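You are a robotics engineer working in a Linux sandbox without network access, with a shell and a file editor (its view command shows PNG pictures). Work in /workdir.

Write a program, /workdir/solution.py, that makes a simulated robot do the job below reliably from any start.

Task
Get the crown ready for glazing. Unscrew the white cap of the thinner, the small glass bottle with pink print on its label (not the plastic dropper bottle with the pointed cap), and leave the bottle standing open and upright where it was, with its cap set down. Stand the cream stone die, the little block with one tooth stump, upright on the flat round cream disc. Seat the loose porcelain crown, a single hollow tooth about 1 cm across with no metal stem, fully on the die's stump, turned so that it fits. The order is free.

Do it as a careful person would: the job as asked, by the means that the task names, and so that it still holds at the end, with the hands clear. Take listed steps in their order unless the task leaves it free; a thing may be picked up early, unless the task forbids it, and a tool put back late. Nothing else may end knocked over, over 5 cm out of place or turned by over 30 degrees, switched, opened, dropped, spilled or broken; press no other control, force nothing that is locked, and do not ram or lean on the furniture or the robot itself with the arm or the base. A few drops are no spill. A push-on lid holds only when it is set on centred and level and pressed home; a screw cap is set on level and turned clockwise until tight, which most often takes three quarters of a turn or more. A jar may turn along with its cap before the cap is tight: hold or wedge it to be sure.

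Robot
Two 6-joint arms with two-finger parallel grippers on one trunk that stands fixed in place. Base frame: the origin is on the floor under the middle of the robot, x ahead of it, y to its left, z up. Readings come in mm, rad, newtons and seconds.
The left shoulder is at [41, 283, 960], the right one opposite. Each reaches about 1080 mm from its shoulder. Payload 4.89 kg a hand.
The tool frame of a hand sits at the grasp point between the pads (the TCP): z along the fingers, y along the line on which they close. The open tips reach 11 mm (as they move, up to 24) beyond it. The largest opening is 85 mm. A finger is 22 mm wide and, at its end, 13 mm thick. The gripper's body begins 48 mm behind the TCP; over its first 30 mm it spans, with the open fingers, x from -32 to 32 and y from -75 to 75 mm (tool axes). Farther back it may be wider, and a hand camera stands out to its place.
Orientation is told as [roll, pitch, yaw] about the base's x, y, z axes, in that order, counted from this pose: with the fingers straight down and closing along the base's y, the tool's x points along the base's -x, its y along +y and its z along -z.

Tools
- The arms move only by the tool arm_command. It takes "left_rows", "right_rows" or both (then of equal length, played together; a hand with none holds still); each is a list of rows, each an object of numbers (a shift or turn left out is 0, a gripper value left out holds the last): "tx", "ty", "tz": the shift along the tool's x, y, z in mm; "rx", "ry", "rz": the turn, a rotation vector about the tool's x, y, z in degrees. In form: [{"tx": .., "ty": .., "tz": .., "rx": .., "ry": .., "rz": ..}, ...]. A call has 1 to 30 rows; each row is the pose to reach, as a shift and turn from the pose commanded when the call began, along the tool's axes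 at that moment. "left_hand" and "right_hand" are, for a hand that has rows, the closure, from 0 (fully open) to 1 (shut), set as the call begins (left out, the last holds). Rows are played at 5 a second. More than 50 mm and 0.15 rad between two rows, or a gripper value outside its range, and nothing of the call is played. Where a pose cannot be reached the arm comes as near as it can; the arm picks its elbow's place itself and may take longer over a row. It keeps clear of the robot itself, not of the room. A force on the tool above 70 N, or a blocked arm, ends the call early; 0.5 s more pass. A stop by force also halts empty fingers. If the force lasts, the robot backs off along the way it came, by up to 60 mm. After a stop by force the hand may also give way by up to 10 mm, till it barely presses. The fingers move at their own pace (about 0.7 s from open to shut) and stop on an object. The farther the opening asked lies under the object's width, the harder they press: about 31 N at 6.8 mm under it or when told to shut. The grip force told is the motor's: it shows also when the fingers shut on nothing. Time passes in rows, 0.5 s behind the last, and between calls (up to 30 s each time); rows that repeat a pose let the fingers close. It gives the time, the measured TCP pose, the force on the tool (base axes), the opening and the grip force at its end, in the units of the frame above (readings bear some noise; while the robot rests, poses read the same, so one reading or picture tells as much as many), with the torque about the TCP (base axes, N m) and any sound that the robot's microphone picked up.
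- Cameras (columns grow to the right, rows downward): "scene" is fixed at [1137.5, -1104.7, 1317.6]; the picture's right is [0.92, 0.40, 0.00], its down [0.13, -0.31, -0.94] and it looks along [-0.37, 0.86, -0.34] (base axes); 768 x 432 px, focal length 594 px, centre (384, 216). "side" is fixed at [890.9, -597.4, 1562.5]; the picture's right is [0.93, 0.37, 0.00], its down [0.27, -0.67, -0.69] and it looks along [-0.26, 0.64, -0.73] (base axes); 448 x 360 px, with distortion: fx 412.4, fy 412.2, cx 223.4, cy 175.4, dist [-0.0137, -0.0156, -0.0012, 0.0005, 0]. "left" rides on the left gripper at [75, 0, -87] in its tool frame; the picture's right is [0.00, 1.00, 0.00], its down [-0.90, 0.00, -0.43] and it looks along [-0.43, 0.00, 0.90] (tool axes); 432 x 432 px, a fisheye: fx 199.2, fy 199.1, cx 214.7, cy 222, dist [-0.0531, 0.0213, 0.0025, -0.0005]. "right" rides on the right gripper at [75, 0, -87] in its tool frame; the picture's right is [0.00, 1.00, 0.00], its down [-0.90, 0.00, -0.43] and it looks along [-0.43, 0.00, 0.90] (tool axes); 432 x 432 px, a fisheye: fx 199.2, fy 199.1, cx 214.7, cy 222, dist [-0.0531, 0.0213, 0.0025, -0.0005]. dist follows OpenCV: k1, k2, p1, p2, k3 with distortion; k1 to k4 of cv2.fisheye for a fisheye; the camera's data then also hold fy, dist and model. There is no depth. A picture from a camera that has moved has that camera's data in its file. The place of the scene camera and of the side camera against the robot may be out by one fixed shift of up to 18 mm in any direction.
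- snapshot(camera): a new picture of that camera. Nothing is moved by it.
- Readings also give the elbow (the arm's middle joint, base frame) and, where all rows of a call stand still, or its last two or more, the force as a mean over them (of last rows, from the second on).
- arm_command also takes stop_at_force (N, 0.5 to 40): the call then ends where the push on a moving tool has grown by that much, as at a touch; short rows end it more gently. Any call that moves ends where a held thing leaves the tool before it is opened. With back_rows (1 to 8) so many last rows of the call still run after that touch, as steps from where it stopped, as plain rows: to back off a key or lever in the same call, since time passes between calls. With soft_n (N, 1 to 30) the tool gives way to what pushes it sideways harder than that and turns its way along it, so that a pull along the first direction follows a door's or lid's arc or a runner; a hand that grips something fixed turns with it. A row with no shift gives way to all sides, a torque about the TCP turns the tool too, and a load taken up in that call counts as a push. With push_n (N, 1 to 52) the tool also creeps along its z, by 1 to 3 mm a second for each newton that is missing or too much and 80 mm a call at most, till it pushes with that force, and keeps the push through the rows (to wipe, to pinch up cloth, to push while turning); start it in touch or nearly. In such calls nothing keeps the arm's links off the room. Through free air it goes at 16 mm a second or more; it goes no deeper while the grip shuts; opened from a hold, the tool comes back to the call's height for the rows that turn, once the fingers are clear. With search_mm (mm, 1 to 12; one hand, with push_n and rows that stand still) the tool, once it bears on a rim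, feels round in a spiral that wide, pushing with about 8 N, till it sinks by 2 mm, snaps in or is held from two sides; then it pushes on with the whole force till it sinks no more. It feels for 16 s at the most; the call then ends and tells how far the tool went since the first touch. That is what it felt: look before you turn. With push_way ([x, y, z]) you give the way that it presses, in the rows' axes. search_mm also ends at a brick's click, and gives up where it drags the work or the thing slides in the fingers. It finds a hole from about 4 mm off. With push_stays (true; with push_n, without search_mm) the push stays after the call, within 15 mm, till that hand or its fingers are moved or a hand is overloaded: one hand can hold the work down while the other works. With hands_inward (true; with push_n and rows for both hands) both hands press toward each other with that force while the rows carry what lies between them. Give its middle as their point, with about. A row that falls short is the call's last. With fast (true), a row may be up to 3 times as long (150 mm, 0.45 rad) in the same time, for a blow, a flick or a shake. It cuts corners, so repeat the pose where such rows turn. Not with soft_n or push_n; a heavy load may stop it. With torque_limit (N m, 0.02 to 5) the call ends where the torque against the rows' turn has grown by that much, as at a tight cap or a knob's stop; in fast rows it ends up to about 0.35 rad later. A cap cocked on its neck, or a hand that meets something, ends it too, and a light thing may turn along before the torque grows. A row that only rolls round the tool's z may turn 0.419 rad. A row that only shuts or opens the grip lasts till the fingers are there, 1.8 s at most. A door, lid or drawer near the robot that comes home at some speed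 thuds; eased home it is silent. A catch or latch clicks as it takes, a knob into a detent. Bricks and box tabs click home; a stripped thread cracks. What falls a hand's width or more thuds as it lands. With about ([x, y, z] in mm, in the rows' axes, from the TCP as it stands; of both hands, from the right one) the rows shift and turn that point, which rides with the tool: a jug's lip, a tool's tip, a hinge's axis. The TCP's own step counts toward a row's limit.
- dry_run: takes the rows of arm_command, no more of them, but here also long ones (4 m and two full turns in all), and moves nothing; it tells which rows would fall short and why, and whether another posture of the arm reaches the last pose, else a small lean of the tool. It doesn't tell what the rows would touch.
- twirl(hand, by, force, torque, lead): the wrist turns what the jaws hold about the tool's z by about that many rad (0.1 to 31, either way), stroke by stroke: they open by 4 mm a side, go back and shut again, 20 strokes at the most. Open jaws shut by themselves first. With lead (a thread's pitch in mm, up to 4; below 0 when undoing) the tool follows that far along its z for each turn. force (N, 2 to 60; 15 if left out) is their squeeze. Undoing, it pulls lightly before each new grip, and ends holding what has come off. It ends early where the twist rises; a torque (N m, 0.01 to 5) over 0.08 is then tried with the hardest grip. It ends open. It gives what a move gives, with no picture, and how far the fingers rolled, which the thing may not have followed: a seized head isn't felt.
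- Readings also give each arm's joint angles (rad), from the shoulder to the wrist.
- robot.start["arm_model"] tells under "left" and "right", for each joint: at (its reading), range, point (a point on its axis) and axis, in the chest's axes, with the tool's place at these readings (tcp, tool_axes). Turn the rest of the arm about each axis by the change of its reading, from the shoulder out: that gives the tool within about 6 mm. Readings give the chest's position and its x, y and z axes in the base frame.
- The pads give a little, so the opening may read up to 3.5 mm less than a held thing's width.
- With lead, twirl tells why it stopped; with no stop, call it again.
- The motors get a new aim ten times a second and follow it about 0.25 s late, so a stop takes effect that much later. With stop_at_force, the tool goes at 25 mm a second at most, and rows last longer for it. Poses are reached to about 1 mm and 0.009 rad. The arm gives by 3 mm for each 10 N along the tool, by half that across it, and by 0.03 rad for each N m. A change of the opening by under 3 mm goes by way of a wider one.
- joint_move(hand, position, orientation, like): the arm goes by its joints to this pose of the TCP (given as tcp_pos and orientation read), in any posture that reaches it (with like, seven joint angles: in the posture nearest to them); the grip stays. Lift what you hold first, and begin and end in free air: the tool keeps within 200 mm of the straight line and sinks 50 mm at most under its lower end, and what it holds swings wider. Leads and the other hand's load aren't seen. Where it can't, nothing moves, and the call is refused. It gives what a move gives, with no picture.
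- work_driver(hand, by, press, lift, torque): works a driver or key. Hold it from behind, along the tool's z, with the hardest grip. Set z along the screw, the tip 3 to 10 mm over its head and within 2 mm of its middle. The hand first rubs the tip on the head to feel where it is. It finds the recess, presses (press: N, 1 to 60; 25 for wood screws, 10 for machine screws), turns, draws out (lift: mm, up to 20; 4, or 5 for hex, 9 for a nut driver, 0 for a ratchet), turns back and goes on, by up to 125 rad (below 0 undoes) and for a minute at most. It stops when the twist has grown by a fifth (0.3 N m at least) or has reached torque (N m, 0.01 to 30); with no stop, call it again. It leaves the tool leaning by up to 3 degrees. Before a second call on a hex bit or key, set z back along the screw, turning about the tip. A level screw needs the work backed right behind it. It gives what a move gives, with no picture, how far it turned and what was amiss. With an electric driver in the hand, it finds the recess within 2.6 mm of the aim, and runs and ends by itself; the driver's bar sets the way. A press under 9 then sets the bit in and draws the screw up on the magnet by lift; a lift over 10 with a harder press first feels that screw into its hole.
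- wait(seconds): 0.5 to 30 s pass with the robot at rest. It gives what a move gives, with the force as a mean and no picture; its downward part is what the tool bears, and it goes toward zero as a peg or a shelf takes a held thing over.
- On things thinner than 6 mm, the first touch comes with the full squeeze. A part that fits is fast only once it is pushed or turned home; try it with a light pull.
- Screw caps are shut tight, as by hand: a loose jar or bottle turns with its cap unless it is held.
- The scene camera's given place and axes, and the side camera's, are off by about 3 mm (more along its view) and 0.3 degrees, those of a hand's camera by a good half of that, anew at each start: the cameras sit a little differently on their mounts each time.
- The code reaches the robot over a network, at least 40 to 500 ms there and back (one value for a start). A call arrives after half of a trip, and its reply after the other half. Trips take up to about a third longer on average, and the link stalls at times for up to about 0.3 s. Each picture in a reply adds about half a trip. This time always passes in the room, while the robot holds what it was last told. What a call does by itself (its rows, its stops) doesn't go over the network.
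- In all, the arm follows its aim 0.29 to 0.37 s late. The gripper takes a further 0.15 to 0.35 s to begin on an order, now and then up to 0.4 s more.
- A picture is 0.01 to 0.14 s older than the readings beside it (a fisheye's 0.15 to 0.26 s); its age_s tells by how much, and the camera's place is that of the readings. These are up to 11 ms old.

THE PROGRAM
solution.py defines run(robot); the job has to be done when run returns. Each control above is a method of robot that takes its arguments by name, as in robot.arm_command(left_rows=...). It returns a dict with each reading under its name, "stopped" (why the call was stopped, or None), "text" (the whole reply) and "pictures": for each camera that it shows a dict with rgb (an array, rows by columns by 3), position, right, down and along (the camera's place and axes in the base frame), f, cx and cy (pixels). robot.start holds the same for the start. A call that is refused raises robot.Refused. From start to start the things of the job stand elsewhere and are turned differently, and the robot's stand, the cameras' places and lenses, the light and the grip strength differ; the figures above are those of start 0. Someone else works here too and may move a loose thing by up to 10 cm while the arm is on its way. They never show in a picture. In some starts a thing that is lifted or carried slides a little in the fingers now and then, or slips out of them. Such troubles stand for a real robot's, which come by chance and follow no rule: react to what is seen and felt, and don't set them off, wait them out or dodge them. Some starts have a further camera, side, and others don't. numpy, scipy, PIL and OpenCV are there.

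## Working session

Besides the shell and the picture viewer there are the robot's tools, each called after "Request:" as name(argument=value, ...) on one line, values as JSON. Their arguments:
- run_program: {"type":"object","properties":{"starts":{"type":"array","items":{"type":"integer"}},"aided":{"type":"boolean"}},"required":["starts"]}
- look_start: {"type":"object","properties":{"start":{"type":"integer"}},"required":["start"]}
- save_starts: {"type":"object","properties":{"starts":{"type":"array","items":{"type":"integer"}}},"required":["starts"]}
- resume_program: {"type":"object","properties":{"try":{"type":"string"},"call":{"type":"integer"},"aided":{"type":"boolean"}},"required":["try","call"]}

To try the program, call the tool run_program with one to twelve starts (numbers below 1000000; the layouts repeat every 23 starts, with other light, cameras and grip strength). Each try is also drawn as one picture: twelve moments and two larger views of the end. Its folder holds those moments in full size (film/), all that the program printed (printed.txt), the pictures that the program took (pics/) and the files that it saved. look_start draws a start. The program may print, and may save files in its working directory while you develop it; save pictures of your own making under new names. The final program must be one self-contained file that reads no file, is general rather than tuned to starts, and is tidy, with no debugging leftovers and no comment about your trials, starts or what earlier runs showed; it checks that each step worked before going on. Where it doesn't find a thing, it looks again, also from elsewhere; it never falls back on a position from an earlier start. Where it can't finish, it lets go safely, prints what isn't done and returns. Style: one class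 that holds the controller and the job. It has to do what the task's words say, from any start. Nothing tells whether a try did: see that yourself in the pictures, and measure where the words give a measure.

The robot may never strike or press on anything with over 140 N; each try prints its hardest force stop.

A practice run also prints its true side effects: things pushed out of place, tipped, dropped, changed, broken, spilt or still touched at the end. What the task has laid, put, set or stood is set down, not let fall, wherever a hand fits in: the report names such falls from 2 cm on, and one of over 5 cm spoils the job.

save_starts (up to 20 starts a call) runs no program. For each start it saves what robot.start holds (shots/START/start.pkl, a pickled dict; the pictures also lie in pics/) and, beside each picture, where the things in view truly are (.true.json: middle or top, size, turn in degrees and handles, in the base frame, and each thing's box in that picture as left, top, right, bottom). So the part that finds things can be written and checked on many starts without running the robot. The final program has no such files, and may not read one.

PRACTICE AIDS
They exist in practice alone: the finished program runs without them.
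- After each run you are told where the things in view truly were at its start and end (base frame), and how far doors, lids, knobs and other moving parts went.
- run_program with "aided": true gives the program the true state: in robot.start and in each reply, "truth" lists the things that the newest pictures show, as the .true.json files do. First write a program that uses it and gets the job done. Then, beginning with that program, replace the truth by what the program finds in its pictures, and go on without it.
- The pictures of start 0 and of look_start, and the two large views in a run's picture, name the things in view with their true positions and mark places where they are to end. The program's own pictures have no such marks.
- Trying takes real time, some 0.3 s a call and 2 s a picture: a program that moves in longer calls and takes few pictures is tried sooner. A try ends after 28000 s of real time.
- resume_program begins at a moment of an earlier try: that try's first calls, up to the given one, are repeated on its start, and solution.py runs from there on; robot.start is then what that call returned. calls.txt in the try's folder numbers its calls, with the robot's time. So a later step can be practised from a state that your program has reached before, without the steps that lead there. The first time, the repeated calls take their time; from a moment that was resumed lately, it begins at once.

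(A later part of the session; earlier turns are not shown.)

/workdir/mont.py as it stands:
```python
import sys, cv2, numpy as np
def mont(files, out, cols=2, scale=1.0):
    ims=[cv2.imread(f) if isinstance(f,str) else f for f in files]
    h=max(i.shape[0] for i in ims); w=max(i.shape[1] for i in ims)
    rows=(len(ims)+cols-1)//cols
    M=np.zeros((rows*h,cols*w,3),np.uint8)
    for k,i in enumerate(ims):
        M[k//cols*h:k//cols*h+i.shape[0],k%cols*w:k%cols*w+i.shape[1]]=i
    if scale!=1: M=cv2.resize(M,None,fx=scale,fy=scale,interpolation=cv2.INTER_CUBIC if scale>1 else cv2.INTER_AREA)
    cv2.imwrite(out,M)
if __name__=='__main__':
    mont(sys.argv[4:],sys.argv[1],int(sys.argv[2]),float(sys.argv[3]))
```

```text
start 99: the program ran to its end; ended at 414 s after 225 calls; force stops 0; side effects: none; picture: runs/019_start99/film.png
truly, at the start (base frame, mm): thinner bottle middle [849.0, 42.0, 792.0], turned -45.0 degrees; stone die middle [568.0, 190.0, 773.0], turned -116.0 degrees; flat firing disc middle [888.0, -173.0, 764.0], turned 35.0 degrees; lamp head middle [695.0, 257.0, 1257.0], turned to -0.0 degrees (shut 0.0, open 35.0); upper lamp arm middle [620.0, 474.0, 1281.0], turned to -0.0 degrees (shut 0.0, open 45.0); syringe cap middle [636.0, 374.0, 767.0], turned 137.0 degrees; glaze syringe middle [673.0, 339.0, 767.0], turned 137.0 degrees; lower lamp arm middle [565.0, 619.0, 1046.0], turned to -0.0 degrees (shut 0.0, open 25.0); ceramic-tipped tweezers leaf middle [688.0, 352.0, 767.0], turned to 4.5 degrees (shut 0.0, open 4.0); ceramic-tipped tweezers middle [694.0, 351.0, 761.0], turned -45.0 degrees; porcelain crown middle [700.0, 177.0, 765.0], turned -45.0 degrees; syringe plunger middle [730.0, 285.0, 767.0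], slid to -0.0 (shut 0.0, open 45.0); shade tab middle [634.0, 452.0, 767.0], turned 5.0 degrees; shade guide middle [706.0, 438.0, 766.0], turned 5.0 degrees; shade tab middle [784.0, 222.0, 762.0], turned 46.0 degrees; thin glaze brush middle [792.0, 318.0, 762.0], turned -47.0 degrees
truly, at the end (base frame, mm): thinner bottle middle [850.0, 42.0, 792.0], turned -44.0 degrees; stone die middle [889.0, -171.0, 781.0], turned -94.0 degrees; flat firing disc middle [888.0, -173.0, 764.0], turned 35.0 degrees; lid middle [816.0, 97.0, 767.0], turned -19.0 degrees; porcelain crown middle [893.0, -162.0, 791.0], turned -96.0 degrees; shade tab middle [866.0, 144.0, 762.0], turned 33.0 degrees; shade tab middle [876.0, 161.0, 762.0], turned 55.0 degrees; blue spatula middle [954.0, 56.0, 762.0], turned 132.0 degrees; shade tab middle [784.0, 222.0, 762.0], turned 46.0 degrees; paper tissue middle [981.0, 144.0, 768.0]; blue spatula middle [999.0, 144.0, 771.0], turned 71.0 degrees; syringe plunger middle [730.0, 285.0, 767.0], slid to -0.0 (shut 0.0, open 45.0); lower lamp arm middle [565.0, 619.0, 1046.0], turned to -0.0 degrees (shut 0.0, open 25.0); paper tissue middle [1009.0, 150.0, 769.0]; glass slab middle [1004.0, 158.0, 763.0], turned -52.0 degrees; stain brush middle [887.0, 291.0, 783.0], turned 31.0 degrees
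truly, parts that move: lamp head turns from 0 (shut) to 35 (open) degrees: -0 at the start, -0 to -0 on the way, -0 at the end; upper lamp arm turns from 0 (shut) to 45 (open) degrees: -0 at the start, -0 to -0 on the way, -0 at the end; lower lamp arm turns from 0 (shut) to 25 (open) degrees: -0 at the start, -0 to -0 on the way, -0 at the end; ceramic-tipped tweezers leaf turns from 0 (shut) to 4 (open) degrees: 4.5 at the start, 4.5 to 4.5 on the way, 4.5 at the end; syringe plunger slides from 0 (shut) to 45 (open) mm: -0 at the start, -0 to -0 on the way, -0 at the end; lamp swivel turns from 0 (shut) to 100 (open) degrees: -0 at the start, -0 to -0 on the way, -0 at the end; locking tweezers leaf turns from 0 (shut) to 4 (open) degrees: 4.5 at the start, 4.5 to 4.5 on the way, 4.5 at the end; tweezers slide lock slides from 0 (shut) to 80 (open) mm: 0 at the start, 0 to 0 on the way, 0 at the end
open_thinner: the right arm was stopped on its way (None)

start 100: the program ran to its end; ended at 468 s after 214 calls; force stops 0; side effects: none; picture: runs/019_start100/film.png
truly, at the start (base frame, mm): thinner bottle middle [884.0, -63.0, 792.0], turned -45.0 degrees; stone die middle [736.0, -73.0, 773.0], turned -28.0 degrees; flat firing disc middle [883.0, -154.0, 764.0], turned -52.0 degrees; lamp head middle [730.0, 151.0, 1257.0], turned to -0.0 degrees (shut 0.0, open 35.0); upper lamp arm middle [655.0, 369.0, 1281.0], turned to -0.0 degrees (shut 0.0, open 45.0); lamp button middle [747.0, 111.0, 1302.0], slid to -0.0 (shut 0.0, open 3.0); lower lamp arm middle [600.0, 513.0, 1046.0], turned to -0.0 degrees (shut 0.0, open 25.0); glaze syringe middle [709.0, 233.0, 767.0], turned 137.0 degrees; ceramic-tipped tweezers leaf middle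 [723.0, 246.0, 767.0], turned to 4.5 degrees (shut 0.0, open 4.0); ceramic-tipped tweezers middle [729.0, 245.0, 761.0], turned -45.0 degrees; syringe plunger middle [766.0, 179.0, 767.0], slid to -0.0 (shut 0.0, open 45.0); porcelain crown middle [735.0, 71.0, 765.0], turned -45.0 degrees; shade guide middle [742.0, 332.0, 766.0], turned 6.0 degrees; thin glaze brush middle [827.0, 212.0, 762.0], turned -47.0 degrees; shade tab middle [819.0, 116.0, 762.0], turned 46.0 degrees; mixing paper middle [872.0, 262.0, 780.0]
truly, at the end (base frame, mm): thinner bottle middle [884.0, -63.0, 792.0], turned -44.0 degrees; stone die middle [881.0, -153.0, 781.0], turned -53.0 degrees; flat firing disc middle [883.0, -154.0, 764.0], turned -52.0 degrees; porcelain crown middle [879.0, -143.0, 791.0], turned -54.0 degrees; lid middle [849.0, -12.0, 767.0], turned -2.0 degrees; shade tab middle [901.0, 38.0, 762.0], turned 33.0 degrees; shade tab middle [911.0, 55.0, 762.0], turned 55.0 degrees; blue spatula middle [989.0, -50.0, 762.0], turned 132.0 degrees; shade tab middle [819.0, 116.0, 762.0], turned 46.0 degrees; lower lamp arm middle [600.0, 513.0, 1046.0], turned to -0.0 degrees (shut 0.0, open 25.0); paper tissue middle [1016.0, 38.0, 768.0]; blue spatula middle [1034.0, 38.0, 771.0], turned 71.0 degrees; syringe plunger middle [766.0, 179.0, 767.0], slid to -0.0 (shut 0.0, open 45.0); paper tissue middle [1045.0, 45.0, 769.0]; glass slab middle [1039.0, 53.0, 763.0], turned -52.0 degrees; stain brush middle [923.0, 185.0, 783.0], turned 31.0 degrees
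truly, parts that move: lamp head turns from 0 (shut) to 35 (open) degrees: -0 at the start, -0 to -0 on the way, -0 at the end; upper lamp arm turns from 0 (shut) to 45 (open) degrees: -0 at the start, -0 to -0 on the way, -0 at the end; lamp button slides from 0 (shut) to 3 (open) mm: -0 at the start, -0 to -0 on the way, -0 at the end; lower lamp arm turns from 0 (shut) to 25 (open) degrees: -0 at the start, -0 to -0 on the way, -0 at the end; ceramic-tipped tweezers leaf turns from 0 (shut) to 4 (open) degrees: 4.5 at the start, 4.5 to 4.5 on the way, 4.5 at the end; syringe plunger slides from 0 (shut) to 45 (open) mm: -0 at the start, -0 to -0 on the way, -0 at the end; lamp swivel turns from 0 (shut) to 100 (open) degrees: -0 at the start, -0 to -0 on the way, -0 at the end; locking tweezers leaf turns from 0 (shut) to 4 (open) degrees: 4.5 at the start, 4.5 to 4.5 on the way, 4.5 at the end

start 101: the program ran to its end; ended at 391 s after 193 calls; force stops 0; side effects: none; picture: runs/019_start101/film.png
truly, at the start (base frame, mm): thinner bottle middle [849.0, -99.0, 792.0], turned -45.0 degrees; stone die middle [533.0, -7.0, 773.0], turned -140.0 degrees; flat firing disc middle [850.0, -301.0, 764.0], turned 94.0 degrees; lamp head middle [695.0, 115.0, 1257.0], turned to -0.0 degrees (shut 0.0, open 35.0); lower lamp arm middle [565.0, 478.0, 1046.0], turned to -0.0 degrees (shut 0.0, open 25.0); syringe cap middle [636.0, 233.0, 767.0], turned 137.0 degrees; glaze syringe middle [673.0, 198.0, 767.0], turned 137.0 degrees; ceramic-tipped tweezers leaf middle [688.0, 211.0, 767.0], turned to 4.5 degrees (shut 0.0, open 4.0); ceramic-tipped tweezers middle [693.0, 210.0, 761.0], turned -45.0 degrees; lamp button middle [712.0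, 76.0, 1302.0], slid to -0.0 (shut 0.0, open 3.0); shade guide middle [706.0, 297.0, 766.0], turned 6.0 degrees; syringe plunger middle [730.0, 143.0, 767.0], slid to -0.0 (shut 0.0, open 45.0); porcelain crown middle [700.0, 36.0, 765.0], turned -45.0 degrees; lamp swivel middle [589.0, 484.0, 813.0], turned to -0.0 degrees (shut 0.0, open 100.0); thin glaze brush middle [792.0, 177.0, 762.0], turned -47.0 degrees; shade tab middle [784.0, 81.0, 762.0], turned 46.0 degrees
truly, at the end (base frame, mm): thinner bottle middle [850.0, -99.0, 792.0], turned -44.0 degrees; stone die middle [850.0, -301.0, 781.0], turned -114.0 degrees; flat firing disc middle [850.0, -301.0, 764.0], turned 94.0 degrees; lid middle [817.0, -44.0, 767.0], turned 15.0 degrees; porcelain crown middle [856.0, -295.0, 791.0], turned -115.0 degrees; shade tab middle [866.0, 3.0, 762.0], turned 33.0 degrees; shade tab middle [876.0, 20.0, 762.0], turned 55.0 degrees; lower lamp arm middle [565.0, 478.0, 1046.0], turned to -0.0 degrees (shut 0.0, open 25.0); blue spatula middle [954.0, -86.0, 762.0], turned 132.0 degrees; shade tab middle [784.0, 81.0, 762.0], turned 46.0 degrees; paper tissue middle [981.0, 3.0, 768.0]; blue spatula middle [999.0, 3.0, 771.0], turned 71.0 degrees; syringe plunger middle [730.0, 143.0, 767.0], slid to -0.0 (shut 0.0, open 45.0); lamp swivel middle [589.0, 484.0, 813.0], turned to -0.0 degrees (shut 0.0, open 100.0); paper tissue middle [1009.0, 9.0, 769.0]; glass slab middle [1004.0, 17.0, 763.0], turned -52.0 degrees
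truly, parts that move: lamp head turns from 0 (shut) to 35 (open) degrees: -0 at the start, -0 to -0 on the way, -0 at the end; lower lamp arm turns from 0 (shut) to 25 (open) degrees: -0 at the start, -0 to -0 on the way, -0 at the end; ceramic-tipped tweezers leaf turns from 0 (shut) to 4 (open) degrees: 4.5 at the start, 4.5 to 4.5 on the way, 4.5 at the end; lamp button slides from 0 (shut) to 3 (open) mm: -0 at the start, -0 to -0 on the way, -0 at the end; syringe plunger slides from 0 (shut) to 45 (open) mm: -0 at the start, -0 to -0 on the way, -0 at the end; lamp swivel turns from 0 (shut) to 100 (open) degrees: -0 at the start, -0 to -0 on the way, -0 at the end; locking tweezers leaf turns from 0 (shut) to 4 (open) degrees: 4.5 at the start, 4.5 to 4.5 on the way, 4.5 at the end; powder jar lid turns from 0 (shut) to 170 (open) degrees: 128 at the start, 128 to 128 on the way, 128 at the end

start 102: the program ran to its end; ended at 462 s after 248 calls; force stops 0; side effects: none; picture: runs/019_start102/film.png
truly, at the start (base frame, mm): thinner bottle middle [884.0, 7.0, 792.0], turned -45.0 degrees; stone die middle [766.0, -14.0, 773.0], turned 37.0 degrees; flat firing disc middle [920.0, -194.0, 764.0], turned -95.0 degrees; lamp head middle [730.0, 222.0, 1257.0], turned to -0.0 degrees (shut 0.0, open 35.0); upper lamp arm middle [655.0, 439.0, 1281.0], turned to -0.0 degrees (shut 0.0, open 45.0); lamp button middle [747.0, 182.0, 1302.0], slid to -0.0 (shut 0.0, open 3.0); lower lamp arm middle [600.0, 584.0, 1046.0], turned to -0.0 degrees (shut 0.0, open 25.0); glaze syringe middle [709.0, 304.0, 767.0], turned 137.0 degrees; ceramic-tipped tweezers leaf middle [723.0, 317.0, 767.0], turned to 4.5 degrees (shut 0.0,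 open 4.0); ceramic-tipped tweezers middle [729.0, 316.0, 761.0], turned -45.0 degrees; syringe plunger middle [766.0, 250.0, 767.0], slid to -0.0 (shut 0.0, open 45.0); shade guide middle [742.0, 403.0, 766.0], turned 6.0 degrees; lid middle [884.0, 7.0, 820.0], turned -45.0 degrees
truly, at the end (base frame, mm): thinner bottle middle [883.0, 6.0, 792.0], turned -46.0 degrees; stone die middle [921.0, -196.0, 781.0], turned 106.0 degrees; flat firing disc middle [920.0, -195.0, 764.0], turned -95.0 degrees; lid middle [893.0, -66.0, 767.0], turned -2.0 degrees; porcelain crown middle [919.0, -206.0, 791.0], turned 104.0 degrees; shade tab middle [901.0, 109.0, 762.0], turned 33.0 degrees; shade tab middle [911.0, 126.0, 762.0], turned 55.0 degrees; blue spatula middle [989.0, 21.0, 762.0], turned 132.0 degrees; shade tab middle [819.0, 187.0, 762.0], turned 46.0 degrees; paper tissue middle [1016.0, 109.0, 768.0]; blue spatula middle [1034.0, 109.0, 771.0], turned 71.0 degrees; syringe plunger middle [766.0, 250.0, 767.0], slid to -0.0 (shut 0.0, open 45.0); paper tissue middle [1045.0, 115.0, 769.0]; glass slab middle [1039.0, 123.0, 763.0], turned -52.0 degrees; lower lamp arm middle [600.0, 584.0, 1046.0], turned to -0.0 degrees (shut 0.0, open 25.0); stain brush middle [923.0, 256.0, 783.0], turned 31.0 degrees
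truly, parts that move: lamp head turns from 0 (shut) to 35 (open) degrees: -0 at the start, -0 to -0 on the way, -0 at the end; upper lamp arm turns from 0 (shut) to 45 (open) degrees: -0 at the start, -0 to -0 on the way, -0 at the end; lamp button slides from 0 (shut) to 3 (open) mm: -0 at the start, -0 to -0 on the way, -0 at the end; lower lamp arm turns from 0 (shut) to 25 (open) degrees: -0 at the start, -0 to -0 on the way, -0 at the end; ceramic-tipped tweezers leaf turns from 0 (shut) to 4 (open) degrees: 4.5 at the start, 4.5 to 4.5 on the way, 4.5 at the end; syringe plunger slides from 0 (shut) to 45 (open) mm: -0 at the start, -0 to -0 on the way, -0 at the end; lamp swivel turns from 0 (shut) to 100 (open) degrees: -0 at the start, -0 to -0 on the way, -0 at the end; locking tweezers leaf turns from 0 (shut) to 4 (open) degrees: 4.5 at the start, 4.5 to 4.5 on the way, 4.5 at the end

start 103: the program ran to its end; ended at 395 s after 197 calls; force stops 0; side effects: none; picture: runs/019_start103/film.png
truly, at the start (base frame, mm): thinner bottle middle [813.0, -63.0, 792.0], turned -45.0 degrees; stone die middle [583.0, 16.0, 773.0], turned 98.0 degrees; flat firing disc middle [953.0, -285.0, 764.0], turned -106.0 degrees; lamp head middle [660.0, 151.0, 1257.0], turned to -0.0 degrees (shut 0.0, open 35.0); lower lamp arm middle [530.0, 513.0, 1046.0], turned to -0.0 degrees (shut 0.0, open 25.0); syringe cap middle [601.0, 268.0, 767.0], turned 137.0 degrees; glaze syringe middle [638.0, 233.0, 767.0], turned 137.0 degrees; ceramic-tipped tweezers leaf middle [652.0, 246.0, 767.0], turned to 4.5 degrees (shut 0.0, open 4.0); ceramic-tipped tweezers middle [658.0, 245.0, 761.0], turned -45.0 degrees; shade tab middle [599.0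, 347.0, 767.0], turned 6.0 degrees; lid middle [813.0, -63.0, 820.0], turned -45.0 degrees; shade tab middle [608.0, 349.0, 767.0], turned 6.0 degrees; shade tab middle [617.0, 351.0, 767.0], turned 6.0 degrees; shade tab middle [627.0, 349.0, 767.0], turned 6.0 degrees; syringe plunger middle [695.0, 179.0, 767.0], slid to -0.0 (shut 0.0, open 45.0); shade guide middle [671.0, 332.0, 766.0], turned 6.0 degrees
truly, at the end (base frame, mm): thinner bottle middle [813.0, -63.0, 792.0], turned -45.0 degrees; stone die middle [954.0, -286.0, 781.0], turned 86.0 degrees; flat firing disc middle [953.0, -285.0, 764.0], turned -106.0 degrees; lid middle [760.0, -30.0, 767.0], turned 14.0 degrees; lower lamp arm middle [530.0, 513.0, 1046.0], turned to -0.0 degrees (shut 0.0, open 25.0); shade tab middle [830.0, 38.0, 762.0], turned 33.0 degrees; shade tab middle [840.0, 55.0, 762.0], turned 55.0 degrees; blue spatula middle [918.0, -50.0, 762.0], turned 132.0 degrees; shade tab middle [748.0, 116.0, 762.0], turned 46.0 degrees; porcelain crown middle [950.0, -294.0, 791.0], turned 84.0 degrees; paper tissue middle [945.0, 38.0, 768.0]; blue spatula middle [964.0, 38.0, 771.0], turned 71.0 degrees; lamp swivel middle [553.0, 520.0, 813.0], turned to -0.0 degrees (shut 0.0, open 100.0); syringe plunger middle [695.0, 179.0, 767.0], slid to -0.0 (shut 0.0, open 45.0); paper tissue middle [974.0, 45.0, 769.0]; glass slab middle [969.0, 53.0, 763.0], turned -52.0 degrees
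truly, parts that move: lamp head turns from 0 (shut) to 35 (open) degrees: -0 at the start, -0 to -0 on the way, -0 at the end; lower lamp arm turns from 0 (shut) to 25 (open) degrees: -0 at the start, -0 to -0 on the way, -0 at the end; ceramic-tipped tweezers leaf turns from 0 (shut) to 4 (open) degrees: 4.5 at the start, 4.5 to 4.5 on the way, 4.5 at the end; syringe plunger slides from 0 (shut) to 45 (open) mm: -0 at the start, -0 to -0 on the way, -0 at the end; lamp swivel turns from 0 (shut) to 100 (open) degrees: -0 at the start, -0 to -0 on the way, -0 at the end; powder jar lid turns from 0 (shut) to 170 (open) degrees: 128 at the start, 128 to 128 on the way, 128 at the end; locking tweezers leaf turns from 0 (shut) to 4 (open) degrees: 4.5 at the start, 4.5 to 4.5 on the way, 4.5 at the end; tweezers slide lock slides from 0 (shut) to 80 (open) mm: 0 at the start, 0 to 0 on the way, 0 at the end
```

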